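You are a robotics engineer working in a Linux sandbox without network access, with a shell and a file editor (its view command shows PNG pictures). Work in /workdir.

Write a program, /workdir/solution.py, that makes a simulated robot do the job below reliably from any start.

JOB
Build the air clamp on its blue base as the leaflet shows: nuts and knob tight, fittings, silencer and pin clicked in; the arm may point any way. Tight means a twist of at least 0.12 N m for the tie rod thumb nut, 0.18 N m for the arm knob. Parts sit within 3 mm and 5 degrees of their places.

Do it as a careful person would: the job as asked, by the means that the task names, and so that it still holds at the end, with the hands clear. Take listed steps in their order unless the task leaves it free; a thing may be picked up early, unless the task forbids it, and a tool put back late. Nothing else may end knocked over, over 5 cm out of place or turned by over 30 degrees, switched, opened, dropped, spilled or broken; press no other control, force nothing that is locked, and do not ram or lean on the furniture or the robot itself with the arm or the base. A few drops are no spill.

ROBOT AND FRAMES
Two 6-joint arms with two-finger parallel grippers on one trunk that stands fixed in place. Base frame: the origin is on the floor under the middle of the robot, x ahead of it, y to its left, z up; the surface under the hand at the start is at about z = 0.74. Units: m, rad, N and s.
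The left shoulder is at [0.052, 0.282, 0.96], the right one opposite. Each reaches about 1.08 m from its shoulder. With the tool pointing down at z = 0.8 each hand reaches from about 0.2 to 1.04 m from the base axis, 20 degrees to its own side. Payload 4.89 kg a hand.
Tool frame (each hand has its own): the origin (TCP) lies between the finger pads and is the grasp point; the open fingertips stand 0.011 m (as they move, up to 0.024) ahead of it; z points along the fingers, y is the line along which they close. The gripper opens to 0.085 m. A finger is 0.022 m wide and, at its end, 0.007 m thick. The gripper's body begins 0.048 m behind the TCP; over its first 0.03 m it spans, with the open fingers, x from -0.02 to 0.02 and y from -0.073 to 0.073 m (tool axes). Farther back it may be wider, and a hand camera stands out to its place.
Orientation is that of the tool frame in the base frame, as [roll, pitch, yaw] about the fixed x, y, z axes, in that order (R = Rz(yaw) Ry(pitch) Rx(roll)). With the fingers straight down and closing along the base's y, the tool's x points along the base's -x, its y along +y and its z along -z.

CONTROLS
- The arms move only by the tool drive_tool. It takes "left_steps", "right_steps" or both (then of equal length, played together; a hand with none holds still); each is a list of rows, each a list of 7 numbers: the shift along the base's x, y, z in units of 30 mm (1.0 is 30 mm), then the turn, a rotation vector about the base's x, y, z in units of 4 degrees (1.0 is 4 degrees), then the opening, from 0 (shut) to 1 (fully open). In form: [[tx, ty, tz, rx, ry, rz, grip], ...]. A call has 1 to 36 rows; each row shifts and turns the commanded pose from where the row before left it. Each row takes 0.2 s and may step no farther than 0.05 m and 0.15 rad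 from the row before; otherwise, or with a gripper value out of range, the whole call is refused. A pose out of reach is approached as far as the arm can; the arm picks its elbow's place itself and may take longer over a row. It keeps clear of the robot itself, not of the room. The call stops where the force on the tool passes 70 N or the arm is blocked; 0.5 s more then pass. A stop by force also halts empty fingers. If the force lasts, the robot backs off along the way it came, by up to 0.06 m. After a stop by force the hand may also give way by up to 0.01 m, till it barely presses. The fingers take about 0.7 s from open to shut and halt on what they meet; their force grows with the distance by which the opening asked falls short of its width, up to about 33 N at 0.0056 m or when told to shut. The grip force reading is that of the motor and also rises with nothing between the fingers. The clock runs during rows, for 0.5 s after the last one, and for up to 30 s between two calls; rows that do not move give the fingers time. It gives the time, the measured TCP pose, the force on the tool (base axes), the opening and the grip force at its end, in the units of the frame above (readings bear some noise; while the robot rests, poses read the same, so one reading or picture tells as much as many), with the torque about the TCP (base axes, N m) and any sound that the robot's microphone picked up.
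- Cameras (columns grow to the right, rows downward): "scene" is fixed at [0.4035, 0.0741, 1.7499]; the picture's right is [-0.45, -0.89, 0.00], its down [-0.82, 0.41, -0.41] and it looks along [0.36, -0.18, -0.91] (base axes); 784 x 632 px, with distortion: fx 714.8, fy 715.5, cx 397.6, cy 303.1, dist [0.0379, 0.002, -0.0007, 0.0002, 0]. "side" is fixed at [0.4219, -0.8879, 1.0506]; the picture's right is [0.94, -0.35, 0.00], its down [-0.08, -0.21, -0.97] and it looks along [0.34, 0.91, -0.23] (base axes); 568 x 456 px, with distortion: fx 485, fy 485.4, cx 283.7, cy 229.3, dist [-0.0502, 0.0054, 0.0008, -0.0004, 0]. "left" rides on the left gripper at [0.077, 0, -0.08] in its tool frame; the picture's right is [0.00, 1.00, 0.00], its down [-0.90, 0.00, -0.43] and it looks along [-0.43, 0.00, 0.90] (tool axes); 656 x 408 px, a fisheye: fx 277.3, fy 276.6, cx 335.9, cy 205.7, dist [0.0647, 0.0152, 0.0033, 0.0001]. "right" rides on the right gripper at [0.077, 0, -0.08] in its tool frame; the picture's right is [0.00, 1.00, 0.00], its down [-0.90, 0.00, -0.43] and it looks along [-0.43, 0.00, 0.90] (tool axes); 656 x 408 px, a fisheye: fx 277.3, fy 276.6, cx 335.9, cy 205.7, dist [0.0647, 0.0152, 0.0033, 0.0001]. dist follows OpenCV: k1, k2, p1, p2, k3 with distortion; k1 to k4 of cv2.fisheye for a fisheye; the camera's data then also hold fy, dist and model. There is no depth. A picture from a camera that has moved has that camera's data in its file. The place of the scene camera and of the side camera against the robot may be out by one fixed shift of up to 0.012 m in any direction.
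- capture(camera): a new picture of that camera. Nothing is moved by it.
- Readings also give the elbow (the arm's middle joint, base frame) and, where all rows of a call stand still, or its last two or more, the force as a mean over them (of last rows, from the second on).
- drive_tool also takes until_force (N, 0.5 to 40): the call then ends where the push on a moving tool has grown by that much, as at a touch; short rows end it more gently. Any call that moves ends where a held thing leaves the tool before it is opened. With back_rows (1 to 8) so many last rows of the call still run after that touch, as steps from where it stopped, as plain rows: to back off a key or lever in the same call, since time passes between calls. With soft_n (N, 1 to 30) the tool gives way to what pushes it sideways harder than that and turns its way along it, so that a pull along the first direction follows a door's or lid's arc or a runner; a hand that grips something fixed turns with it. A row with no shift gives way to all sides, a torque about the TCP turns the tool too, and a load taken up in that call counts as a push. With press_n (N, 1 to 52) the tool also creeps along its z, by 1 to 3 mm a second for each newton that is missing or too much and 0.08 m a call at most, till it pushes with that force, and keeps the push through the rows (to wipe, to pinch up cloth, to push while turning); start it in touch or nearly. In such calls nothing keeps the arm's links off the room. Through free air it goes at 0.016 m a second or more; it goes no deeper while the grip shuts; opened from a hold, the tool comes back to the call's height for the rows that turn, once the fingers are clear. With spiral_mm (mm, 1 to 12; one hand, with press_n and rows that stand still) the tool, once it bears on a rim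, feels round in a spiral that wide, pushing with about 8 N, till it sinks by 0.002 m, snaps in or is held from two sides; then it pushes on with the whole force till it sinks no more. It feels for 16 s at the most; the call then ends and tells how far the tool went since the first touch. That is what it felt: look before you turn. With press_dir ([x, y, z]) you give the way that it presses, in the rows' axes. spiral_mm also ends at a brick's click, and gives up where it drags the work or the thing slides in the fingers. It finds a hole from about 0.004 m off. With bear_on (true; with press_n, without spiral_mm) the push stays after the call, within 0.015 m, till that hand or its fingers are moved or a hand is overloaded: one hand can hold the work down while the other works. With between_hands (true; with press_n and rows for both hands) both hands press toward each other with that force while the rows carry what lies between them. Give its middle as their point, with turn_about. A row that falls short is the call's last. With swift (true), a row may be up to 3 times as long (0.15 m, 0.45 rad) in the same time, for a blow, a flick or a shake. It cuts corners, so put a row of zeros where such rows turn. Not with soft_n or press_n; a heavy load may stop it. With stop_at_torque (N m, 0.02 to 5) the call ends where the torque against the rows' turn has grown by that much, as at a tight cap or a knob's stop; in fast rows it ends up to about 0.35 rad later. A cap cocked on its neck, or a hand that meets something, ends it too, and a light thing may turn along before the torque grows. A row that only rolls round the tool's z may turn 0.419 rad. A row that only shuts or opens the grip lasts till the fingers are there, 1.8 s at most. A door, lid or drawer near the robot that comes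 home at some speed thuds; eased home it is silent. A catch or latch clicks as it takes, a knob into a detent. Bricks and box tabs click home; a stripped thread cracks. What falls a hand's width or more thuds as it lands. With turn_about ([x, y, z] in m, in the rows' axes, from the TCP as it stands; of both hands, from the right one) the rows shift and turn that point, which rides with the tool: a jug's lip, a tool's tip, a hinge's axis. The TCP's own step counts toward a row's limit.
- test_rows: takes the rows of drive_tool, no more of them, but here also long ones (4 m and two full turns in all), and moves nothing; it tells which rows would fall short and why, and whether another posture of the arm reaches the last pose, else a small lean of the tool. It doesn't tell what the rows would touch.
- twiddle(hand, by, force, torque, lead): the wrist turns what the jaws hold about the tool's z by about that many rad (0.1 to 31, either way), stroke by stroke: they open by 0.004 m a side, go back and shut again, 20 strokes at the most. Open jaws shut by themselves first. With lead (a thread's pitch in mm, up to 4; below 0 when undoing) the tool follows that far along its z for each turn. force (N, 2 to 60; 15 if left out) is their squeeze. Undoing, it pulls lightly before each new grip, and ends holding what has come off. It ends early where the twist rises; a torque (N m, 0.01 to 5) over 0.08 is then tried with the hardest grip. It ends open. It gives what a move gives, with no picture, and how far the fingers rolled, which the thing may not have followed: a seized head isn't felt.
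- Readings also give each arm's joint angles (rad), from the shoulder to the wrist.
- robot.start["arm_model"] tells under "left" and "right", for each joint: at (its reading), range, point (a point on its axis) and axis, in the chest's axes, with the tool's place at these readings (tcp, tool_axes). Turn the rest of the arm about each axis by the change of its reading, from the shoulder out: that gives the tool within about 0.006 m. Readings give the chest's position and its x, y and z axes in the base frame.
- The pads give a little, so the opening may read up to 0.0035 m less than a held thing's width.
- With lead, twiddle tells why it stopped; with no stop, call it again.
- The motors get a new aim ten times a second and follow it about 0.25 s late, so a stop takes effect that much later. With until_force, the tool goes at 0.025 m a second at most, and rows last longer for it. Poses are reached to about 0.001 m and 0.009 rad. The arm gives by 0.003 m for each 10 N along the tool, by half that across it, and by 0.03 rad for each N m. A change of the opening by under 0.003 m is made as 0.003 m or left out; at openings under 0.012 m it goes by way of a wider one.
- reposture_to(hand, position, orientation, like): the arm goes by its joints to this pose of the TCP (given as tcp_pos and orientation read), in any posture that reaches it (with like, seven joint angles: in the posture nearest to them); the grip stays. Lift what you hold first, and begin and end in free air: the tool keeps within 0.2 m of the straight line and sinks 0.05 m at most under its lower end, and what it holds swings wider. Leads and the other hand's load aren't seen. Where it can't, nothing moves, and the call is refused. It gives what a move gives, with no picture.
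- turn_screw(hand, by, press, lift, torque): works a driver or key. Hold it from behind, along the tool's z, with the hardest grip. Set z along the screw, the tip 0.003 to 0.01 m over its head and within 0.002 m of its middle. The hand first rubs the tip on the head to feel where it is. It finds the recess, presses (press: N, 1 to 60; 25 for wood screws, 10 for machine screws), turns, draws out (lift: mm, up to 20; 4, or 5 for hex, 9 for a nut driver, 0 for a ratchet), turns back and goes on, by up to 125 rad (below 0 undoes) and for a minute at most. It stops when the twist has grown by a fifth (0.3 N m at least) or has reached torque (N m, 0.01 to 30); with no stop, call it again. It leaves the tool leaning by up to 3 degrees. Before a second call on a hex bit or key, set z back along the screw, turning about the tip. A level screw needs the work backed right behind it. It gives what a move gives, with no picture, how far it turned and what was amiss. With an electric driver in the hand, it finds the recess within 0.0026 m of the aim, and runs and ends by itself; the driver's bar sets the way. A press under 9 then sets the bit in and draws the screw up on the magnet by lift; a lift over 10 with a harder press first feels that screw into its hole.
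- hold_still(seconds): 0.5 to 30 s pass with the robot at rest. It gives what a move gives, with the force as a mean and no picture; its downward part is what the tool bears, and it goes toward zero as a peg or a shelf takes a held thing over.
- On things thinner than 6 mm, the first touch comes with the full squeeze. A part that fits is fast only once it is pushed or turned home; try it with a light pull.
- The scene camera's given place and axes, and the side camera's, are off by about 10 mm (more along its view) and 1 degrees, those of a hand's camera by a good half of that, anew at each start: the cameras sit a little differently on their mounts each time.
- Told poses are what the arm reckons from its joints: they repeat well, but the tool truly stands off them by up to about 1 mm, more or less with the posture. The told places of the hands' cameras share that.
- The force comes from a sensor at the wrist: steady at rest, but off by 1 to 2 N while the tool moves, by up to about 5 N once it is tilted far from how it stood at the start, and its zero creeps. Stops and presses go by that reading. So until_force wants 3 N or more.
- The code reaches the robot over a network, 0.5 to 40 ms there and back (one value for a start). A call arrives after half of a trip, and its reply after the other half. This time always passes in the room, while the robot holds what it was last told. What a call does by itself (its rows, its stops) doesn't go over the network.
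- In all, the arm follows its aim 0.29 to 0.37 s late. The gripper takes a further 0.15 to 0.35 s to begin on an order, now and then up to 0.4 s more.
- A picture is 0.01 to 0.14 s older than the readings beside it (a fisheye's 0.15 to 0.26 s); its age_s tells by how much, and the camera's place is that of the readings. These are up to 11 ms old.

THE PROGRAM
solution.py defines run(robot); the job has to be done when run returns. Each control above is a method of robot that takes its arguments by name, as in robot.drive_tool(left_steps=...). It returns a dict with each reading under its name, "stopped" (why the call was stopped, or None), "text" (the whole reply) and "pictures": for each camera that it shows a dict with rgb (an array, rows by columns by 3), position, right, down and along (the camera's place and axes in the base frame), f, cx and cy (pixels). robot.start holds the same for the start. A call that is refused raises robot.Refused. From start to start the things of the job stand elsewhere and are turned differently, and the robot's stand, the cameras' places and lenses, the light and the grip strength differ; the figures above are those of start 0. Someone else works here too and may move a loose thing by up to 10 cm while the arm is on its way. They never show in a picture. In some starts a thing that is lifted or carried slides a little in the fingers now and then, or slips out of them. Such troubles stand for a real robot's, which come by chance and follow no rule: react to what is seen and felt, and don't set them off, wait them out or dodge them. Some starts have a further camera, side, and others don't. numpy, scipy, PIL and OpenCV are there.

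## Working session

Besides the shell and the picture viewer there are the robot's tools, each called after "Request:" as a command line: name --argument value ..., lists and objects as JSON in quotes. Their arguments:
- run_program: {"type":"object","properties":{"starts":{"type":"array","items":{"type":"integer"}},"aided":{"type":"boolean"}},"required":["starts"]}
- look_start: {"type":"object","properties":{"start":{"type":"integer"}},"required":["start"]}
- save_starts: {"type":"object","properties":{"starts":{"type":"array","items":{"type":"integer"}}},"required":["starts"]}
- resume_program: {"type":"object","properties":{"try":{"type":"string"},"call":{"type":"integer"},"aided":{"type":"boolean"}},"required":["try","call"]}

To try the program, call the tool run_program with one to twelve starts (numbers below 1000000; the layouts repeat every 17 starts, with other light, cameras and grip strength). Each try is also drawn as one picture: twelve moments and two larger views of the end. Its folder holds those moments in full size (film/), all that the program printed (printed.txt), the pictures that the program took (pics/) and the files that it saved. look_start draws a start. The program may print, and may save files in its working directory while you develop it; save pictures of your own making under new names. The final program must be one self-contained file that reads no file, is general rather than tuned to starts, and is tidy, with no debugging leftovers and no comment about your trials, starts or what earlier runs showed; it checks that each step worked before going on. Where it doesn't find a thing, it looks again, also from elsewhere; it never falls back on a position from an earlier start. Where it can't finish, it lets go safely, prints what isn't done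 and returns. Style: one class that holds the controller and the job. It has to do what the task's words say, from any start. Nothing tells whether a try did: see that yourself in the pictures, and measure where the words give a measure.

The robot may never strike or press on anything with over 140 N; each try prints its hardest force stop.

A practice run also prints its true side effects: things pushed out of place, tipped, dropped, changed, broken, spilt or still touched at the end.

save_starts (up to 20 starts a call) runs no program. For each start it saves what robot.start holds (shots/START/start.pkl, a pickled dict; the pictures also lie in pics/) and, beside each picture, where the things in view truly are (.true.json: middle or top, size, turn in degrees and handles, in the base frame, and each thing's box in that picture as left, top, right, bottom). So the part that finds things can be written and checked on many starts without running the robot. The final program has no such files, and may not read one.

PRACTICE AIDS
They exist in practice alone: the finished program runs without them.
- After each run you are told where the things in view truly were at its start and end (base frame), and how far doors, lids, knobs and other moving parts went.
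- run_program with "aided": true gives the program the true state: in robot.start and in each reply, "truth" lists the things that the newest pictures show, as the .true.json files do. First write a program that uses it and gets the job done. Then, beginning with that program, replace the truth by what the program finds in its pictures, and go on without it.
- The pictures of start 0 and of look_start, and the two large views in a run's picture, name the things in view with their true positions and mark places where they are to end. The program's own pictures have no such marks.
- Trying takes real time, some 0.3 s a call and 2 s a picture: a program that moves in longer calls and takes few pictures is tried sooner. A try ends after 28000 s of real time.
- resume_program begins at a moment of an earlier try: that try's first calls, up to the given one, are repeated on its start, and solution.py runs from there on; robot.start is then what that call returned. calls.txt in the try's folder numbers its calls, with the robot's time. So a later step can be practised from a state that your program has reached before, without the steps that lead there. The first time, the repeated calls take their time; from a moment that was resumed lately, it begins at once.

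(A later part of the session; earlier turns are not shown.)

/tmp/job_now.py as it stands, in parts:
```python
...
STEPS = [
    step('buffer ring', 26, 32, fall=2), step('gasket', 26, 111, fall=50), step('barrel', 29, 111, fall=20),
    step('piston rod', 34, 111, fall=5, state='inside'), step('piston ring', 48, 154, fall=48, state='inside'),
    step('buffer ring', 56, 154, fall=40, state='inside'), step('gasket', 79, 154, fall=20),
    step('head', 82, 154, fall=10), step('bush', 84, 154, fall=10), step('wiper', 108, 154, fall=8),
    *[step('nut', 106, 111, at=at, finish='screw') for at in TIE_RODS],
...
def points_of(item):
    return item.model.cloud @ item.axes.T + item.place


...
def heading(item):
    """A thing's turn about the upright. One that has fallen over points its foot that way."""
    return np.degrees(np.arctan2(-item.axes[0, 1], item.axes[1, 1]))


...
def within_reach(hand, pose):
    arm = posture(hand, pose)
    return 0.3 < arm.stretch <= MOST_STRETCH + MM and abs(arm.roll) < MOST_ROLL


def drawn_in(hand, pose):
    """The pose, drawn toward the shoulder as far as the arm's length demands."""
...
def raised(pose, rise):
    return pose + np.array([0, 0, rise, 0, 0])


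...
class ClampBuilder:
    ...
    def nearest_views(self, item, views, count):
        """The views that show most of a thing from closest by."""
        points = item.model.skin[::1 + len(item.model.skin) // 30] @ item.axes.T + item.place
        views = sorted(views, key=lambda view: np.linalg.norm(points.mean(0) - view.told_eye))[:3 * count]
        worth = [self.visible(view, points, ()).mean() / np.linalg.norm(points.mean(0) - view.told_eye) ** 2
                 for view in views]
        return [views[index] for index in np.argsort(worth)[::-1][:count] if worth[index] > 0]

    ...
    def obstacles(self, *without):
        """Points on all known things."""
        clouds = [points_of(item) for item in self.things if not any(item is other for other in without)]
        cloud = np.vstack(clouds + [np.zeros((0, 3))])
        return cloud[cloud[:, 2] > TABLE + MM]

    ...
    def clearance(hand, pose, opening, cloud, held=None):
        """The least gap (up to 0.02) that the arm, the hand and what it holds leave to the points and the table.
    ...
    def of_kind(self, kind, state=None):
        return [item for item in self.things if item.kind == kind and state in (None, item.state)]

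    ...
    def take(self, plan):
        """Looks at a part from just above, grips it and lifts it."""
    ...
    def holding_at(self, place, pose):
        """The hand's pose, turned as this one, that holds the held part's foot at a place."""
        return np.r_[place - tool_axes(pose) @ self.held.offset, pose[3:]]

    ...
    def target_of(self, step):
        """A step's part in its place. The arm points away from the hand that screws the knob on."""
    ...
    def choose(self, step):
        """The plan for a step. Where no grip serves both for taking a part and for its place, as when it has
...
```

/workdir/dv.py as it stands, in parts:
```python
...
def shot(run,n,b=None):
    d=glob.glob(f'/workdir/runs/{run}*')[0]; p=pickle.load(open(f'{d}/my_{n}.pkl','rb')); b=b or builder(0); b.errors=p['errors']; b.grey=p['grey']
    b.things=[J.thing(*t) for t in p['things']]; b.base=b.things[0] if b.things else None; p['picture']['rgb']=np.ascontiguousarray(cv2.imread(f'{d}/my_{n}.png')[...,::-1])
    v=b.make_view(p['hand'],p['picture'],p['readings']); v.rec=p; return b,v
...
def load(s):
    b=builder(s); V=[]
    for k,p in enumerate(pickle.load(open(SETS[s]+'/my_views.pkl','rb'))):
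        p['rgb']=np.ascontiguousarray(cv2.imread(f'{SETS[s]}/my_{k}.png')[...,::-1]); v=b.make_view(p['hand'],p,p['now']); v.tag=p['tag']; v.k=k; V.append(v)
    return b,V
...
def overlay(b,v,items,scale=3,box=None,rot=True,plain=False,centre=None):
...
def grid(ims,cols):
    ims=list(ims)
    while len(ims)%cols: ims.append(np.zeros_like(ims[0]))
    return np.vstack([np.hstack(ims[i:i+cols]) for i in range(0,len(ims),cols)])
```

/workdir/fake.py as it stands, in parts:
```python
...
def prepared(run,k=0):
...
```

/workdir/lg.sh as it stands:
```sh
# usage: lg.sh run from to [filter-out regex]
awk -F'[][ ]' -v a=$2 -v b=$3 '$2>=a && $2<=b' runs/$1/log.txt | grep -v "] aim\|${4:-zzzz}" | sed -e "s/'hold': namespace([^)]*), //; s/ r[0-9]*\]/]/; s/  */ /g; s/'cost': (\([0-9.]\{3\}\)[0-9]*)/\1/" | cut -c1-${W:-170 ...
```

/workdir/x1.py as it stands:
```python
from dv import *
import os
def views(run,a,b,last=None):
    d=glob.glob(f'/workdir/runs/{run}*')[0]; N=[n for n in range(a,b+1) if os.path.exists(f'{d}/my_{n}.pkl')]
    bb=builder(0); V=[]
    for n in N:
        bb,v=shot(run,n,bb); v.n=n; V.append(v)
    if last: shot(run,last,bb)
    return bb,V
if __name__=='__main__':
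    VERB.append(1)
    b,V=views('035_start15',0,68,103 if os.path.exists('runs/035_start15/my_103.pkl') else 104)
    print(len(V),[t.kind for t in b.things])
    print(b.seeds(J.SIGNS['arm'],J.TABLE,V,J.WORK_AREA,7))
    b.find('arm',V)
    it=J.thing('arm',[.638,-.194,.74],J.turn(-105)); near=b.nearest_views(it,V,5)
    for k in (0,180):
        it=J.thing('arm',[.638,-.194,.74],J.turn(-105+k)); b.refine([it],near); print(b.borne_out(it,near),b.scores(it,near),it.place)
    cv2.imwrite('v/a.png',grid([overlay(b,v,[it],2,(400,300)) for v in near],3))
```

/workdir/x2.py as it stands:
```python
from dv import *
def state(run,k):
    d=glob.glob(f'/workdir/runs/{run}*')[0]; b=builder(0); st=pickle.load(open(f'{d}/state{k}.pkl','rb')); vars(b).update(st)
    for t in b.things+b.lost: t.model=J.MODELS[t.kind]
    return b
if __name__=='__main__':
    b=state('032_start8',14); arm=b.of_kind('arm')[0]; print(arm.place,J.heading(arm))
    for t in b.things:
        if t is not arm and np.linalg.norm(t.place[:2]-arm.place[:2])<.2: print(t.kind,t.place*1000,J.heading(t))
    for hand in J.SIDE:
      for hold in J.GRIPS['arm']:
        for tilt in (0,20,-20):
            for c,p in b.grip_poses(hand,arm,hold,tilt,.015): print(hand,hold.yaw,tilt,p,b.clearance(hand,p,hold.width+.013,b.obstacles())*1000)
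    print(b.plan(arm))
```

```bash
cd /workdir; W=420 ./lg.sh 036_start12 362 580 "stroke\|CALL" | grep "truth\|LOST"; python - <<'E'
import pickle,glob
for n in (373,379,546,550,557,561,568,572,575):
    try: p=pickle.load(open(f'runs/036_start12/my_{n}.pkl','rb'))
    except Exception as e: continue
    print(n,[{k:v for k,v in t.items() if k not in('box','name','size')} for t in p['truth'] or [] if 'nut' in t['name'] and (t['centre'][1]<-.2 or t['centre'][2]>.86)])
E
```

```text
[362 782s] truth-est (([-0.431, -0.015, -0.001]), -68.0, 0)
[365 786s] LOST nut [ 0.89 -0.379 0.88 ] [([0.845, -0.146, 0.851], -98.0, 0), ([0.883, -0.147, 0.851], -83.0, 0), ([0.841, -0.312, 0.754], -86.0, 40), ([0.952, -0.148, 0.751], -102.0, 0)]
[385 848s] truth-est (([-1.056, -0.242, -0. ]), -97.0, 1)
[389 866s] truth-est (([ 0.441, -0.654, 0.2 ]), 23.0, 1)
[550 1260s] truth-est (([-10.273, -3.623, -10.75 ]), -73.0, 90)
[561 1275s] truth-est (([-11.591, -0.275, -10.75 ]), -89.0, 90)
[572 1298s] truth-est (([-0.228, 0.21 , -0.002]), -127.0, 179)
[575 1306s] truth-est (([-0.135, -0.082, 0.097]), -157.0, 180)
373 [{'centre': [0.844, -0.307, 0.747], 'yaw': -73.0, 'tilt': 90, 'foot_top_z': [0.737, 0.758]}]
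379 [{'centre': [0.844, -0.307, 0.747], 'yaw': -73.0, 'tilt': 90, 'foot_top_z': [0.737, 0.758]}]
546 [{'centre': [0.844, -0.307, 0.747], 'yaw': -73.0, 'tilt': 90, 'foot_top_z': [0.737, 0.758]}]
550 [{'centre': [0.844, -0.307, 0.747], 'yaw': -73.0, 'tilt': 90, 'foot_top_z': [0.737, 0.758]}]
557 [{'centre': [0.799, -0.28, 0.747], 'yaw': -90.0, 'tilt': 90, 'foot_top_z': [0.737, 0.758]}]
561 [{'centre': [0.799, -0.28, 0.747], 'yaw': -89.0, 'tilt': 90, 'foot_top_z': [0.737, 0.758]}]
568 [{'centre': [0.8, -0.28, 0.751], 'yaw': -127.0, 'tilt': 180, 'foot_top_z': [0.74, 0.762]}]
572 [{'centre': [0.8, -0.279, 0.751], 'yaw': -127.0, 'tilt': 179, 'foot_top_z': [0.74, 0.762]}]
575 [{'centre': [0.845, -0.074, 0.874], 'yaw': -157.0, 'tilt': 180, 'foot_top_z': [0.863, 0.885]}]
```

```bash
cd /workdir; python - <<'E'
from dv import *
ims=[]
for n in (298,302,546,557,568,572):
    b,v=shot('036_start12',n)
    c=[t for t in b.things if t.kind=='nut' and t.state=='loose']
    it=min(c,key=lambda t:np.linalg.norm(t.place-v.tcp))
    im=overlay(b,v,[it],7,(400,400),plain=True); cv2.putText(im,str(n),(3,15),0,.6,(0,0,255),2); ims.append(im)
cv2.imwrite('v/a.png',grid(ims,3))
E
```

```text
(no output)
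```

View /workdir/v/a.png

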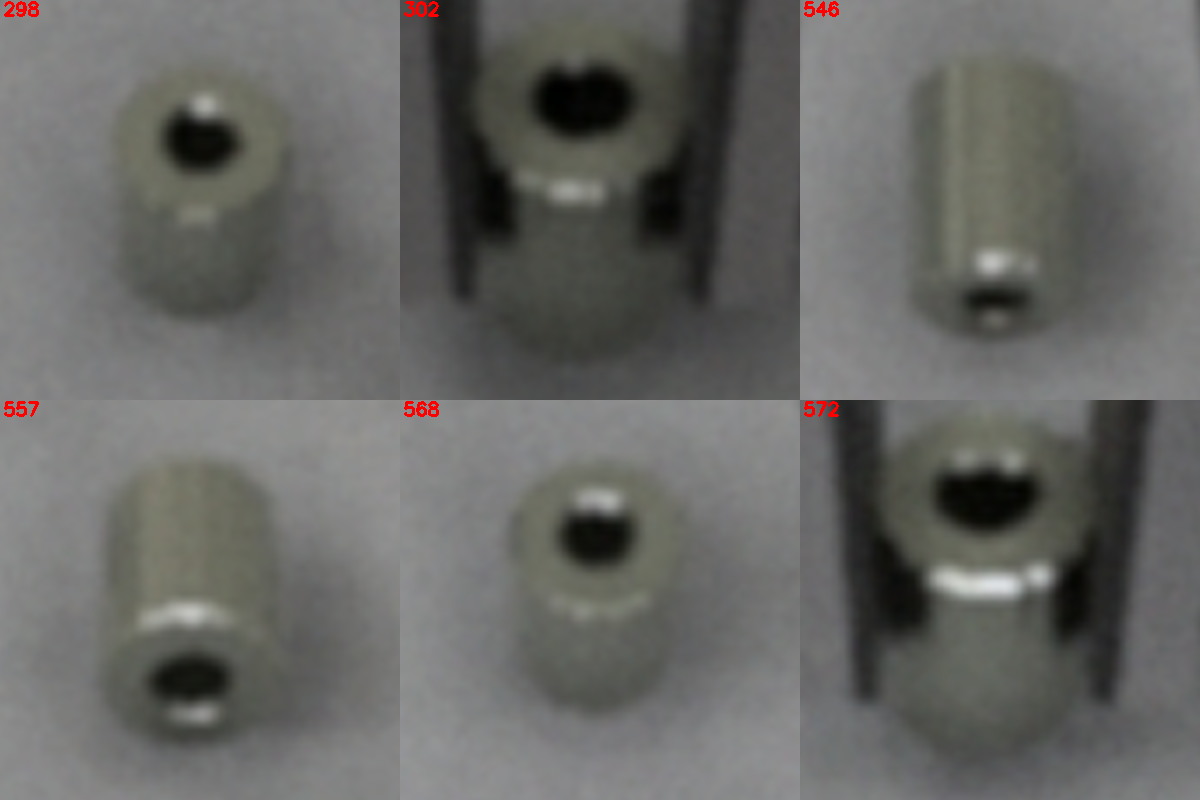

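```bash
cd /workdir; W=230 ./lg.sh 036_start10 68 125 "truth-est\|find\|stock"; echo; W=230 ./lg.sh 036_start11 68 140 "truth-est\|find\|stock\|slide\|gripped\|confirm"; echo; W=230 ./lg.sh 036_start14 84 180 "truth-est\|find\|stock\|slide\|gripped\|confirm"; echo;  W=230 ./lg.sh 036_start15 630 715 "find\|stock"
```

```text
[68 133s] base [863.989 -10.482 740. ] -0.08 2.79
[68 133s] leaflet [2.0096664290804616, 1.0436613641557073] [ 1.033 -0.098 0.74 ]
[68 133s] === STEP 0 buffer ring MB 338
[68 133s] plan buffer ring [0.649 0.344 0.74 ] 0.60 left take [ 0.649 0.344 0.765 -0.001 0. ] put [ 0.864 -0.01 0.791 -75.083 0. ] 0 aside 0.00
[70 170s] confirm buffer ring 1.94 [0.262 0.223 0. ] -0.00
[73 176s] gripped buffer ring 28.10 27.80
[74 176s] slide buffer ring -0.00 0.85
[75 177s] route -0.01
[75 177s] TROUBLE the left hand has no free way
[75 177s] set down buffer ring [ 0.74 0.18 0.765 -15.083 0. ] 0.34 0
[79 191s] plan buffer ring [0.74 0.18 0.74] 0.60 left take [ 0.74 0.18 0.765 -15.161 0. ] put [ 0.864 -0.01 0.791 -75.083 0. ] 0 aside 0.00
[81 193s] confirm buffer ring 2.30 [-0.11 0.042 0. ] -15.16
[84 198s] gripped buffer ring 28.10 27.80
[85 198s] slide buffer ring -0.34 1.01
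[86 200s] route -0.01
[86 200s] TROUBLE the left hand has no free way
[86 200s] set down buffer ring [ 0.74 0.18 0.764 -15.083 0. ] 0.15 0
[96 222s] follow base 3 [-0.016 -0.016 0. ] 0.03 2.90
[96 222s] plan buffer ring [0.741 0.18 0.74 ] 0.60 left take [ 0.741 0.18 0.765 -15.218 0. ] put [ 0.864 -0.01 0.791 -75.083 0. ] 0 aside 0.00
[98 228s] confirm buffer ring 0.01 [-4.238 0.355 0. ] -15.22
[99 228s] LOST buffer ring [0.741 0.18 0.74 ] [([0.826, 0.192, 0.744], -80.0, 0), ([0.715, 0.332, 0.744], -72.0, 0)]
[99 228s] TROUBLE the buffer ring is not where it was
[107 243s] fallen buffer ring [(2.74, ([826., 192., 744.]), 0), (0.36, ([707., 261., 772.]), 92)]
[113 261s] follow base 3 [ 0.023 -0.01 0. ] -0.01 2.84
[113 261s] plan buffer ring [0.715 0.332 0.74 ] 0.60 left take [ 0.715 0.332 0.765 14.999 0. ] put [ 0.864 -0.01 0.791 -75.083 0. ] 0 aside 0.00
[115 268s] confirm buffer ring 3.05 [ 0.17 0.216 -0. ] -0.00
[118 273s] gripped buffer ring 28.10 27.80
[119 273s] slide buffer ring -0.82 0.96
[120 274s] route -0.01
[120 274s] TROUBLE the left hand has no free way
[120 274s] set down buffer ring [ 0.74 0.18 0.765 -15.083 0. ] 0.45 0

[68 128s] base [863.906 -60.059 740. ] -0.04 2.83
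[68 128s] leaflet [1.958741164201648, 0.8645033810195936] [ 1.059 -0.093 0.74 ]
[68 128s] === STEP 0 buffer ring MB 320
[68 128s] plan buffer ring [0.766 0.336 0.74 ] 0.00 left take [0.766 0.336 0.765 0.001 0. ] put None 0 aside 0.00
[75 171s] set down buffer ring [ 0.66 0.32 0.765 -0.004 0. ] 0.27 0
[79 178s] plan buffer ring [0.66 0.32 0.74] 0.00 left take [ 0.66 0.32 0.765 -0.092 0. ] put None 0 aside 0.00
[86 192s] set down buffer ring [ 0.66 0.32 0.764 -0.004 0. ] 0.24 0
[90 198s] plan buffer ring [0.659 0.32 0.74 ] 0.00 left take [ 0.659 0.32 0.765 -0.092 0. ] put None 0 aside 0.00
[97 212s] set down buffer ring [ 0.661 0.32 0.764 -0.004 0. ] 0.32 0
[101 218s] plan buffer ring [0.66 0.32 0.74] 0.00 left take [ 0.66 0.32 0.765 -0.091 0. ] put None 0 aside 0.00
[108 232s] set down buffer ring [ 0.66 0.32 0.765 -0.004 0. ] 0.15 0
[112 238s] plan buffer ring [0.66 0.32 0.74] 0.00 left take [0.66 0.32 0.765 0.091 0. ] put None 0 aside 0.00
[119 252s] set down buffer ring [ 0.66 0.32 0.765 -0.004 0. ] 0.17 0
[123 258s] plan buffer ring [0.66 0.32 0.74] 0.00 left take [0.66 0.32 0.765 0.091 0. ] put None 0 aside 0.00
[130 272s] set down buffer ring [ 0.66 0.32 0.764 -0.004 0. ] 0.09 0
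[134 278s] TROUBLE no buffer ring can be taken
[136 281s] plan buffer ring [0.66 0.32 0.74] 0.00 left take [0.66 0.32 0.765 0.091 0. ] put None 0 aside 0.00

[87 203s] LOST gasket [0.817 0.24 0.754] [([0.817, 0.24, 0.755], -93.0, 0), ([0.903, 0.245, 0.755], -90.0, 0)]
[87 203s] TROUBLE the gasket is not where it was
[95 221s] fallen gasket [(2.74, ([903., 245., 755.]), 0)]
[95 221s] plan gasket [0.903 0.245 0.754] 3.18 left take [ 0.903 0.245 0.771 -90.134 18. ] put [ 0.864 -0.06 0.783 -89.992 18. ] 43.22 aside 0.00
[106 249s] touch gasket [-0.203 -0.117 42.724] [0.4, 0.8, 1.5] 43.22
[109 252s] follow base 1 [ 0.032 -0.417 0. ] -0.09 2.51
[109 252s] seated gasket -2.00 3.25
[109 252s] === STEP 2 barrel MB 322
[109 252s] plan wiper [ 0.837 -0.167 0.74 ] 0.32 right take [ 0.837 -0.167 0.765 29.996 0. ] put None 0 aside 0.00
[117 273s] set down wiper [ 0.799 -0.18 0.765 15.008 0. ] 0.23 0
[121 280s] plan head [0.825 0.086 0.74 ] 0.55 left take [ 0.825 0.086 0.762 -92.387 0. ] put None 0 aside 0.00
[129 300s] set down head [ 0.8 0.1 0.761 -89.992 0. ] 0.03 0
[133 307s] plan head [0.8 0.101 0.74 ] 0.24 left take [ 0.8 0.101 0.762 -89.931 0. ] put None 0 aside 0.00
[140 317s] set down head [ 0.8 0.099 0.762 -89.992 0. ] 0.15 0
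[144 323s] plan head [0.8 0.1 0.74] 0.24 left take [ 0.8 0.1 0.762 -89.874 0. ] put None 0 aside 0.00
[151 334s] set down head [ 0.8 0.1 0.762 -89.992 0. ] 0.15 0
[155 340s] plan head [0.8 0.1 0.74] 0.24 left take [ 0.8 0.1 0.762 -90.275 0. ] put None 0 aside 0.00
[162 351s] set down head [ 0.8 0.1 0.762 -89.992 0. ] 0.24 0
[166 357s] plan head [0.8 0.1 0.74] 0.24 left take [ 0.8 0.1 0.762 -89.817 0. ] put None 0 aside 0.00
[173 367s] set down head [ 0.8 0.1 0.762 -89.992 0. ] 0.31 0
[177 373s] TROUBLE no barrel can be taken
[179 376s] plan head [0.8 0.1 0.74] 0.24 left take [ 0.8 0.1 0.762 -90.333 0. ] put None 0 aside 0.00

[630 1430s] gripped pin 16.10 16.00
[631 1430s] truth-est None
[631 1430s] slide pin 0 0.20
[634 1437s] truth-est None
[634 1437s] slide pin 0 0.06
[636 1440s] touch pin [-0.582 -0.11 18.703] [-0.7, -0.6, 0.8] 0
[637 1457s] press 4 {'spiral_mm': 2} 2.60 None False
[638 1458s] spiral pin [ 0.459 -1.364 18.303] [-0.9, 0.0, 0.5]
[639 1459s] touch pin [ 0.36 -1.366 18.203] [-0.9, -0.4, 1.1] 0
[640 1476s] press 4 {'spiral_mm': 4} 3.10 None False
[641 1478s] spiral pin [ 0.288 -0.218 18.6 ] [-0.6, -1.9, 1.9]
[642 1478s] touch pin [ 0.362 -0.144 18.505] [-1.0, -1.1, 1.7] 0
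[645 1481s] truth-est None
[645 1481s] slide pin 0 0.04
[647 1484s] touch pin [-0.011 0.094 18.904] [-0.8, -0.8, 0.8] 0
[648 1501s] press 4 {'spiral_mm': 2} 2.70 None False
[649 1502s] spiral pin [-1.807 -1.637 18.002] [0.0, -0.7, 2.8]
[650 1503s] touch pin [-1.393 -1.722 18.006] [0.1, 0.0, 1.9] 0
[651 1518s] CALL drive_tool stopped in row 8 (right hand): it sank and bears again, or is held from two sides; the commanded pose is now the measure None
[651 1518s] press 4 {'spiral_mm': 4} -0.60 None True
[652 1519s] spiral pin [-5.753 -1.655 -4.403] [-0.9, -0.1, 0.8]
[653 1520s] CALL drive_tool thud
[657 1526s] LOST pin [ 0.845 -0.021 0.858] [([0.858, -0.046, 0.748], -63.0, 91)]
[657 1526s] TROUBLE the pin is not in its hole
[665 1541s] fallen pin [(1.09, ([847., -51., 747.]), 91), ((0.44), ([988., 110., 749.]), 81)]
[671 1571s] fallen pin [(1.1, ([847., -51., 747.]), 91), (0.38, ([844., -51., 773.]), 0), (0.36, ([799., -19., 762.]), 177)]
[677 1597s] arm 2.21 -90.08 [ 0.775 0.965 128. ]
[677 1597s] plan pin [ 0.877 -0.037 0.748] 4.54 right take [ 0.837 -0.056 0.766 25.658 30. ] put None 0 aside 0.00
[679 1603s] confirm pin 0.86 [-0.024 1.027 0. ] 26.65
[682 1608s] gripped pin 15.70 16.00
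[683 1608s] truth-est (([-19.689, -8.963, -8.502]), -63.0, 91)
[683 1608s] slide pin 0 0.01
[684 1610s] set down pin [ 0.81 -0.117 0.784 -60.037 -60. ] 0.75 0
[689 1626s] plan pin [ 0.8 -0.1 0.74] 0.74 right take [ 0.799 -0.1 0.791 14.815 3. ] put [ 0.864 -0.02 0.909 14.963 3. ] 0 aside 0.00
[691 1632s] confirm pin 1.53 [ 1.005 -1.562 -0. ] -60.19
[694 1637s] gripped pin 15.70 16.00
[695 1637s] truth-est (([ 0.022, -0.8 , 0. ]), -157.0, 1)
[695 1637s] slide pin 0 0.14
[698 1643s] truth-est (([ 0.422, -0.1 , -0.3 ]), -157.0, 1)
[698 1643s] slide pin 0 0.02
[700 1646s] touch pin [ 0.252 -0.287 -0.096] [-0.5, -0.9, 0.8] 0
[704 1654s] top pin -0.03 right [ 0.872 -0.016 0.924 29.963 5. ]
[705 1656s] CALL drive_tool snap
[705 1656s] press 20 {} 19.30 snap False
[706 1657s] pressed [ 0.133 -1.71 -2.426]
[709 1660s] follow head 1 [ 0.401 0.125 -0. ] -0.00 2.09
```

```bash
cd /workdir; W=200 ./lg.sh 036_start15 520 631 "find\|stock\|stroke\|truth-est\|slide\|CALL" | grep -i "arm\|fork\|step\|follow\|tighten"; cat > y4.py <<'E'
from fake import *
b=prepared('036_start10')
p=b.choose(J.STEPS[0]); b.take(p); st=J.STEPS[0]; tg=b.target_of(st)
above=J.drawn_in(p.hand,b.holding_at(tg.place+(st.top+.012)*J.UP,p.put)); print(above)
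cloud=b.obstacles(p.item)
for dz in np.arange(0,.16,.01):
    q=J.raised(above,dz); print(round(dz,2),J.within_reach('left',q),[(t.kind,round(1000*b.clearance('left',J.drawn_in('left',q),.028,J.points_of(t),b.held),1)) for t in b.things if t is not p.item and b.clearance('left',J.drawn_in('left',q),.028,J.points_of(t),b.held)<.015],(J.drawn_in('left',q)-q)[:2]*1000)
E
python y4.py
```

```text
[522 1209s] tighten [-0.06, -0.06, 0.2] -30.60 27.30 None
[532 1229s] tighten [-0.06, -0.07, -0.01] -17.02 27.30 stopped in row 23 (left hand): the torque grew by the amount asked; the commanded pose is now the measured one
[540 1243s] follow head 1 [1.038 0.166 0. ] -0.28 2.86
[540 1243s] === STEP 16 silencer MB 340
[562 1287s] follow head 1 [1.115 0.482 0. ] 0.54 2.42
[568 1300s] follow head 4 [ 0.46 0.207 -0. ] 0.11 2.35
[568 1300s] === STEP 17 fitting MB 340
[590 1344s] follow head 1 [ 0.302 0.582 -0. ] 0.83 1.77
[590 1344s] === STEP 18 fitting MB 340
[612 1387s] follow head 1 [1.311 0.608 0. ] 0.63 3.08
[618 1400s] follow head 4 [0.469 0.103 0. ] 0.21 2.41
[618 1400s] === STEP 19 pin MB 340
[624 1414s] arm 1.84 -103.64 [ 0.677 0.029 128. ]
[  0.864  -0.01    0.809 -75.083   0.   ]
0.0 True [('base', np.float64(4.9))] [0. 0.]
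0.01 False [('base', np.float64(6.4))] [-1.687  0.606]
0.02 False [('base', np.float64(5.7))] [-2.915  1.047]
0.03 False [('base', np.float64(4.9))] [-4.257  1.529]
0.04 False [('base', np.float64(11.0))] [-5.712  2.052]
0.05 False [] [-7.28   2.615]
0.06 False [] [-8.96   3.219]
0.07 False [] [-10.752   3.862]
0.08 False [] [-12.654   4.546]
0.09 False [] [-14.665   5.268]
0.1 False [] [-16.786   6.03 ]
0.11 False [] [-19.015   6.831]
0.12 False [] [-21.35   7.67]
0.13 False [] [-23.792   8.547]
0.14 False [] [-27.399   9.843]
0.15 False [] [-30.257  10.87 ]
```

```bash
cd /workdir; python - <<'E'
from x2 import *
import json
s=pickle.load(open('shots/0/start.pkl','rb'))
for k,j in s['arm_model']['right'].items():
    print(k, j if k not in('joints',) else [(q['range']) for q in j])
for n in (504,540,624,630,634,645,665,677):
    for m in range(n,n+4):
        try: p=pickle.load(open(f'runs/036_start15/my_{m}.pkl','rb'))
        except: continue
        print(m,[(t['centre'],t['yaw']) for t in p['truth'] if t['name']=='clamp arm']); break
for i in range(17):
    T={}
    for f in glob.glob(f'shots/{i}/pics/*scene*.true.json')+glob.glob(f'shots/{i}/*scene*.true.json'):
        T=json.load(open(f))
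    L=T if isinstance(T,list) else T.get('things',T)
    g=[t for t in L if 'gasket' in t['name']]
    by=np.mean([t['centre'][1] for t in g])-.305
    print(i,round(by,2),[(t['name'][-6:],t['centre'][0],round(t['centre'][1]-by,2),t['yaw']) for t in L if t['centre'][0]>.925 and 'gasket' not in t['name']])
E
```

```text
at [-0.15586, 0.2817, 0.0, 1.44967, 1.73224, 1.57237, -0.15586]
range [[-2.96706, 2.96706], [-1.65806, 1.95477], [0.0, 0.0], [0.03491, 2.86234], [-1.15192, 4.76475], [-2.96706, 2.96706], [-3.05433, 3.05433]]
point [[0.06, -0.42, 0.0], [0.0814, -0.2837, 0.0], [0.0814, -0.2837, 0.0], [0.1778, -0.4314, 0.4082], [0.5601, -0.4915, 0.3455], [0.5798, -0.366, 0.3455], [0.6786, -0.3817, 0.2456]]
axis [[0.0, 0.0, 1.0], [0.1552, 0.9879, 0.0], [0.0, 0.0, 0.0], [0.1552, 0.9879, 0.0], [-0.1552, -0.9879, 0.0], [-0.9879, 0.1552, -0.0007], [0.0005, -0.0017, -1.0]]
slides [False, False, False, False, False, False, False]
tcp [0.6787, -0.3819, 0.1036]
tool_axes [[-1.0, 0.0, -0.0005], [0.0, 1.0, -0.0017], [0.0005, -0.0017, -1.0]]
540 [([0.858, 0.011, 0.875], -104.0)]
624 [([0.858, 0.011, 0.875], -104.0)]
631 [([0.858, 0.011, 0.875], -104.0)]
634 [([0.858, 0.011, 0.875], -104.0)]
645 [([0.861, 0.011, 0.875], -98.0)]
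665 [([0.865, 0.011, 0.875], -88.0)]
677 [([0.865, 0.011, 0.875], -90.0)]
0 -0.06 [('barrel', 0.958, np.float64(0.13), 2.0), (' wiper', 0.987, np.float64(0.03), -34.0), ('mb nut', 0.931, np.float64(-0.22), 171.0)]
1 0.04 [('barrel', 0.973, np.float64(0.11), -90.0), ('n ring', 0.96, np.float64(0.22), 150.0), ('d bush', 0.93, np.float64(-0.16), 53.0)]
2 -0.11 [('barrel', 1.034, np.float64(0.32), 141.0)]
3 0.04 [('r ring', 0.979, np.float64(0.37), -80.0), ('barrel', 0.943, np.float64(0.17), -169.0), ('mb nut', 1.06, np.float64(-0.27), -107.0)]
4 -0.06 [('barrel', 0.965, np.float64(0.18), 55.0), ('mp arm', 0.995, np.float64(-0.03), -115.0), ('m knob', 0.987, np.float64(-0.19), 145.0)]
5 -0.16 [('r ring', 1.001, np.float64(0.08), 1.0), ('barrel', 1.043, np.float64(0.28), -81.0), ('mb nut', 1.01, np.float64(-0.04), 86.0)]
6 -0.16 [('r ring', 1.053, np.float64(0.37), -170.0), ('mb nut', 1.028, np.float64(-0.34), 22.0), ('mb nut', 1.006, np.float64(-0.28), -10.0)]
7 0.04 [('barrel', 0.987, np.float64(0.25), -81.0), ('mb nut', 0.929, np.float64(0.14), -24.0), ('mb nut', 0.935, np.float64(-0.24), 113.0)]
8 0.04 [('barrel', 0.933, np.float64(0.15), 26.0), ('mb nut', 0.942, np.float64(-0.11), -91.0), ('mb nut', 0.978, np.float64(-0.32), -165.0)]
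9 0.04 [('mb nut', 1.054, np.float64(-0.22), -3.0), ('mb nut', 1.05, np.float64(-0.27), 68.0)]
10 -0.01 [('mb nut', 0.956, np.float64(-0.34), -172.0), ('mb nut', 0.975, np.float64(-0.07), -32.0)]
11 -0.06 [('on rod', 0.984, np.float64(0.16), -35.0), ('d bush', 0.952, np.float64(-0.17), 26.0)]
12 -0.11 [('barrel', 0.948, np.float64(0.17), 14.0), ('mb nut', 0.952, np.float64(-0.04), -102.0)]
13 0.04 [('r ring', 0.971, np.float64(0.04), -105.0), ('mb nut', 0.95, np.float64(0.09), -173.0)]
14 -0.06 [('r ring', 0.929, np.float64(0.2), 60.0), ('barrel', 0.965, np.float64(-0.01), 94.0)]
15 0.04 [('r ring', 0.935, np.float64(0.23), -116.0), ('on rod', 0.97, np.float64(0.17), 14.0), ('mb nut', 0.966, np.float64(-0.2), 27.0), ('mb nut', 0.949, np.float64(-0.05), 165.0), ('m knob', 0.984, np.float64(-0.09), -82.0)]
16 -0.11 [('d bush', 0.986, np.float64(0.06), -53.0)]
```

```bash
cd /workdir; W=250 ./lg.sh 036_start14 68 96 "truth-est\|slide\|gripped" | grep -v "find [b-fh-z]"; for s in 9 11 12 13; do grep -h -B2 "LOST" runs/036_start$s/log.txt | cut -c1-260; done; python - <<'E'
from x2 import *
b=state('036_start14',1)
for t in b.things:
    if 'gasket' in t.kind: print(t.kind,t.place*1000,J.heading(t))
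E
```

```text
[68 130s] base [864.099 -59.93 740. ] -0.01 2.78
[68 130s] leaflet [0.9899335864553075, 1.2512342957309701] [1.023 0.043 0.74 ]
[68 130s] find gasket [2.97, 2.96, 2.95, 2.94, 0.86, 0.7, 0.67, 0.53]
[68 130s] find arm [2.41, 1.64, 0.15, 0.13, 0.13]
[68 130s] stock {} {'left': ([[-0.001, 0. , 0.005], [-0.001, 0.004, -0.007], [ 0. , 0. , 0. ]]), 'right': ([[ 0.005, -0. , -0.003], [-0.009, -0.001, -0.011], [-0. , -0. , 0. ]])}
[68 130s] === STEP 0 buffer ring MB 322
[68 130s] plan buffer ring [ 0.722 -0.064 0.74 ] 0.51 right take [ 0.722 -0.064 0.765 14.999 0. ] put [ 0.864 -0.06 0.791 75.008 0. ] 0 aside 0.00
[71 172s] confirm buffer ring 2.56 [0.322 0.24 0. ] -0.00
[80 187s] touch buffer ring [-0.562 0.289 -0.4 ] [-0.6, 0.4, 0.7] 0
[83 190s] follow base 1 [ 0.088 0.291 -0. ] 0.02 2.98
[83 190s] seated buffer ring -1.00 3.34
[83 190s] === STEP 1 gasket MB 322
[83 190s] plan gasket [0.817 0.24 0.754] 4.27 left take [ 0.817 0.24 0.771 87.202 18. ] put [ 0.864 -0.06 0.783 -89.992 18. ] 43.22 aside 0.00
[86 203s] confirm gasket 0.08 [-3.511 -3.86 -0. ] -3.32
[87 203s] LOST gasket [0.817 0.24 0.754] [([0.817, 0.24, 0.755], -93.0, 0), ([0.903, 0.245, 0.755], -90.0, 0)]
[87 203s] TROUBLE the gasket is not where it was
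[95 221s] confirm gasket 3.14 [-0.184 -0.051 -0. ] -2.78
[95 221s] fallen gasket [(2.74, ([903., 245., 755.]), 0)]
[95 221s] plan gasket [0.903 0.245 0.754] 3.18 left take [ 0.903 0.245 0.771 -90.134 18. ] put [ 0.864 -0.06 0.783 -89.992 18. ] 43.22 aside 0.00
[232 511s r689] confirm nut 1.70 [ 0.286  0.716 -0.   ] 0.00
[235 516s r693] gripped nut 0.00 15.70
[236 516s r694] LOST nut [ 0.825 -0.159  0.74 ] [([0.824, 0.213, 0.751], -168.0, 0), ([1.054, -0.184, 0.751], -3.0, 0), ([0.809, -0.096, 0.751], 102.0, 0), ([1.05, -0.227, 0.751], 68.0, 0)]
[286 567s r665] confirm buffer ring 2.59 [-0.136  0.661 -0.   ] 0.09
[289 572s r669] gripped buffer ring 0.00 27.80
[290 572s r671] LOST buffer ring [0.66  0.321 0.74 ] [([0.89, 0.065, 0.744], -128.0, 0), ([0.727, 0.325, 0.744], -177.0, 0)]
[125 266s r356] plan piston ring [0.778 0.329 0.74 ] 2.91 left take [ 0.777  0.329  0.766 -0.002 22.   ] put [  0.863  -0.109   0.814 -29.956  22.   ] 43.66 aside 0.00
[128 276s r362] confirm piston ring 0.07 [-5.637 -6.293 -0.   ] -0.00
[129 276s r363] LOST piston ring [0.778 0.329 0.74 ] [([0.841, 0.397, 0.744], -18.0, 0)]
--
[362 782s r1261] slide nut 0.03 1.91
[364 786s r1266] CALL drive_tool stopped in row 6 (right hand): the held thing left the tool; the commanded pose is now the measured one None
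[365 786s r1268] LOST nut [ 0.89  -0.379  0.88 ] [([0.845, -0.146, 0.851], -98.0, 0), ([0.883, -0.147, 0.851], -83.0, 0), ([0.841, -0.312, 0.754], -86.0, 40), ([0.952, -0.148, 0.751], -102.0, 0)]
[100 240s r347] plan barrel [0.897 0.192 0.74 ] 0.54 left take [  0.897   0.192   0.784 -13.262   0.   ] put [  0.864   0.039   0.813 -90.023   0.   ] 0 aside 0.00
[102 247s r351] confirm barrel 0.03 [3.495 3.45  0.   ] 73.96
[103 247s r352] LOST barrel [0.897 0.192 0.74 ] [([0.96, 0.261, 0.765], 156.0, 0)]
--
[365 841s r1368] slide nut -0.05 2.34
[366 843s r1369] CALL drive_tool stopped in row 4 (left hand): the held thing left the tool; the commanded pose is now the measured one None
[367 843s r1370] LOST nut [0.951 0.131 0.754] [([0.95, 0.133, 0.751], 177.0, 0), ([0.845, 0.004, 0.851], -10.0, 0), ([0.909, -0.066, 0.751], 161.0, 0), ([0.883, 0.003, 0.851], 157.0, 0)]
gasket [817.325 240.299 754.   ] -2.9430070695050707
gasket [817.122 240.196 754.   ] -2.7983312407312315
gasket rack [817.223 240.247 740.   ] -153.1432459890213
```

```bash
cd /workdir; for s in 9 10 11 12 13 14 15 16; do grep -h "leaflet" runs/036_start$s/log.txt | head -1| cut -c1-130; done; python - <<'E'
from x1 import *
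b,V=views('036_start14',0,68,71)
L=b.of_kind('leaflet')[0]; print(L.place,J.heading(L))
near=b.nearest_views(L,V,8)
cv2.imwrite('v/a.png',grid([overlay(b,v,[L],1) for v in near[:4]],2))
E
```

```text
[68 132s r153] leaflet [2.0037299822083257, 1.604560545912096] [1.063 0.076 0.74 ]
[68 133s r147] leaflet [2.0096664290804616, 1.0436613641557073] [ 1.033 -0.098  0.74 ]
[68 128s r141] leaflet [1.958741164201648, 0.8645033810195936] [ 1.059 -0.093  0.74 ]
[68 128s r144] leaflet [2.169076101764071, 0.8651509885205068] [ 1.051 -0.112  0.74 ]
[68 134s r152] leaflet [1.8759683431493548, 1.8171440652693076] [1.041 0.141 0.74 ]
[68 130s r141] leaflet [0.9899335864553075, 1.2512342957309701] [1.023 0.043 0.74 ]
[68 133s r148] leaflet [1.9590545935565953, 1.9801972488037396] [ 1.054 -0.04   0.74 ]
[68 127s r149] leaflet [2.2247468122258818, 1.4670880805546083] [ 1.072 -0.124  0.74 ]
[1.023 0.043 0.74 ] 0.7787184683228099
```

View /workdir/v/a.png

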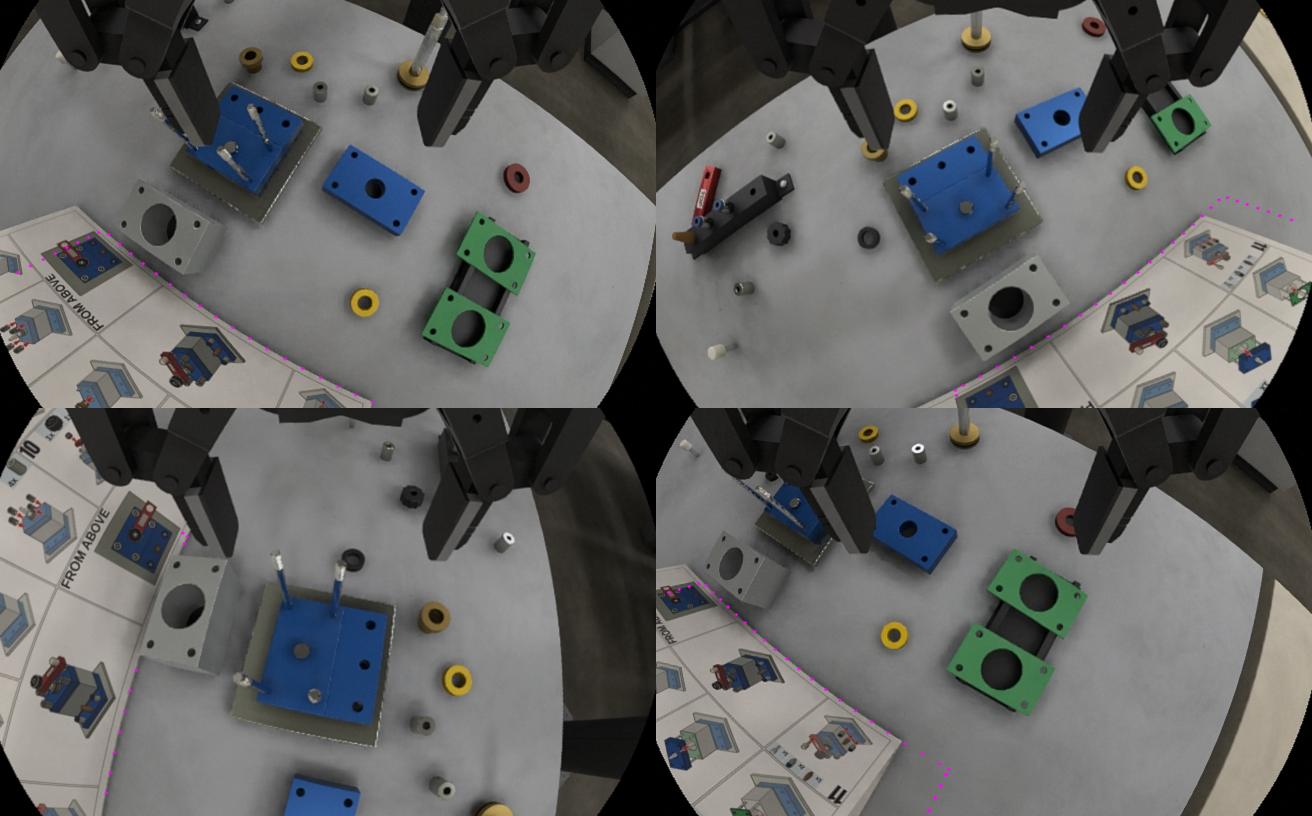

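```bash
cd /workdir; for s in 9 13 15 16; do grep -h "touch pin\|confirm pin\|plan pin\|\] arm \|top pin" runs/036_start$s/log.txt | head -6| cut -c1-170; done; python - <<'E'
from x1 import *
ims=[]
for run,ns in (('036_start15',(627,631,634,645)),('036_start16',(678,682,685))):
  for n in ns:
    try: b,v=shot(run,n)
    except Exception as e: print(n,'none'); continue
    it=b.of_kind('pin')[0]
    im=overlay(b,v,[it]+b.of_kind('arm','built'),4,(400,440)); cv2.putText(im,f'{run} {n}',(3,15),0,.6,(0,0,255),2); ims.append(im)
cv2.imwrite('v/a.png',grid(ims,3))
E
```

```text
[244 531s r711] confirm pin 1.74 [ 0.086  0.263 -0.   ] -0.00
[693 1587s r2518] arm 2.03 -102.68 [ -0.342  -0.282 128.   ]
[693 1587s r2518] plan pin [ 0.835 -0.095  0.74 ] 0.71 right take [ 0.835 -0.095  0.791 29.999  0.   ] put [ 0.85  -0.02   0.909 14.974  0.   ] 0 aside 0.00
[696 1601s r2529] confirm pin 1.68 [ 0.037 -0.166 -0.   ] -0.00
[705 1614s r2544] touch pin [-0.173 -0.449 -0.5  ] [-0.1, -1.0, 1.1] 0
[709 1621s r2552] top pin -0.50 right [ 0.85  -0.021  0.923 14.974  0.   ]
[687 1598s r2464] arm 2.14 -102.78 [ -1.33    0.837 128.   ]
[687 1598s r2465] plan pin [ 0.947 -0.247  0.74 ] 0.93 right take [ 0.946 -0.247  0.791 -0.     3.   ] put [ 0.849 -0.02   0.909 29.138  3.   ] 0 aside 0.00
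[690 1611s r2473] confirm pin 1.83 [ 0.268  0.253 -0.   ] -0.00
[699 1627s r2489] touch pin [-0.332 -0.506 -1.195] [0.2, -0.3, 1.5] 0
[703 1634s r2498] top pin -0.57 right [ 0.85  -0.02   0.923 14.138  0.   ]
[624 1414s r2027] arm 1.84 -103.64 [  0.677   0.029 128.   ]
[624 1414s r2027] plan pin [ 0.735 -0.325  0.74 ] 0.84 right take [  0.735  -0.325   0.791 -60.      0.   ] put [ 0.85  -0.019  0.909 14.963  0.   ] 0 aside 0.00
[627 1425s r2035] confirm pin 1.69 [ 1.025 -1.26  -0.   ] 0.00
[636 1440s r2049] touch pin [-0.582 -0.11  18.703] [-0.7, -0.6, 0.8] 0
[639 1459s r2105] touch pin [ 0.36  -1.366 18.203] [-0.9, -0.4, 1.1] 0
[642 1478s r2167] touch pin [ 0.362 -0.144 18.505] [-1.0, -1.1, 1.7] 0
[676 1467s r2395] arm 2.37 98.56 [  1.109  -0.026 128.   ]
[676 1467s r2395] plan pin [ 0.835 -0.381  0.74 ] 0.28 right take [ 0.835 -0.381  0.791 -0.     0.   ] put [ 0.856 -0.05   0.909 15.018  0.   ] 0 aside 0.00
[678 1473s r2399] confirm pin 1.91 [ 0.189  0.565 -0.   ] -0.00
[687 1489s r2413] touch pin [ 0.402  0.558 -0.302] [0.3, 1.0, 0.9] 0
[691 1496s r2419] top pin -0.58 right [ 0.856 -0.049  0.923 15.018  0.   ]
```

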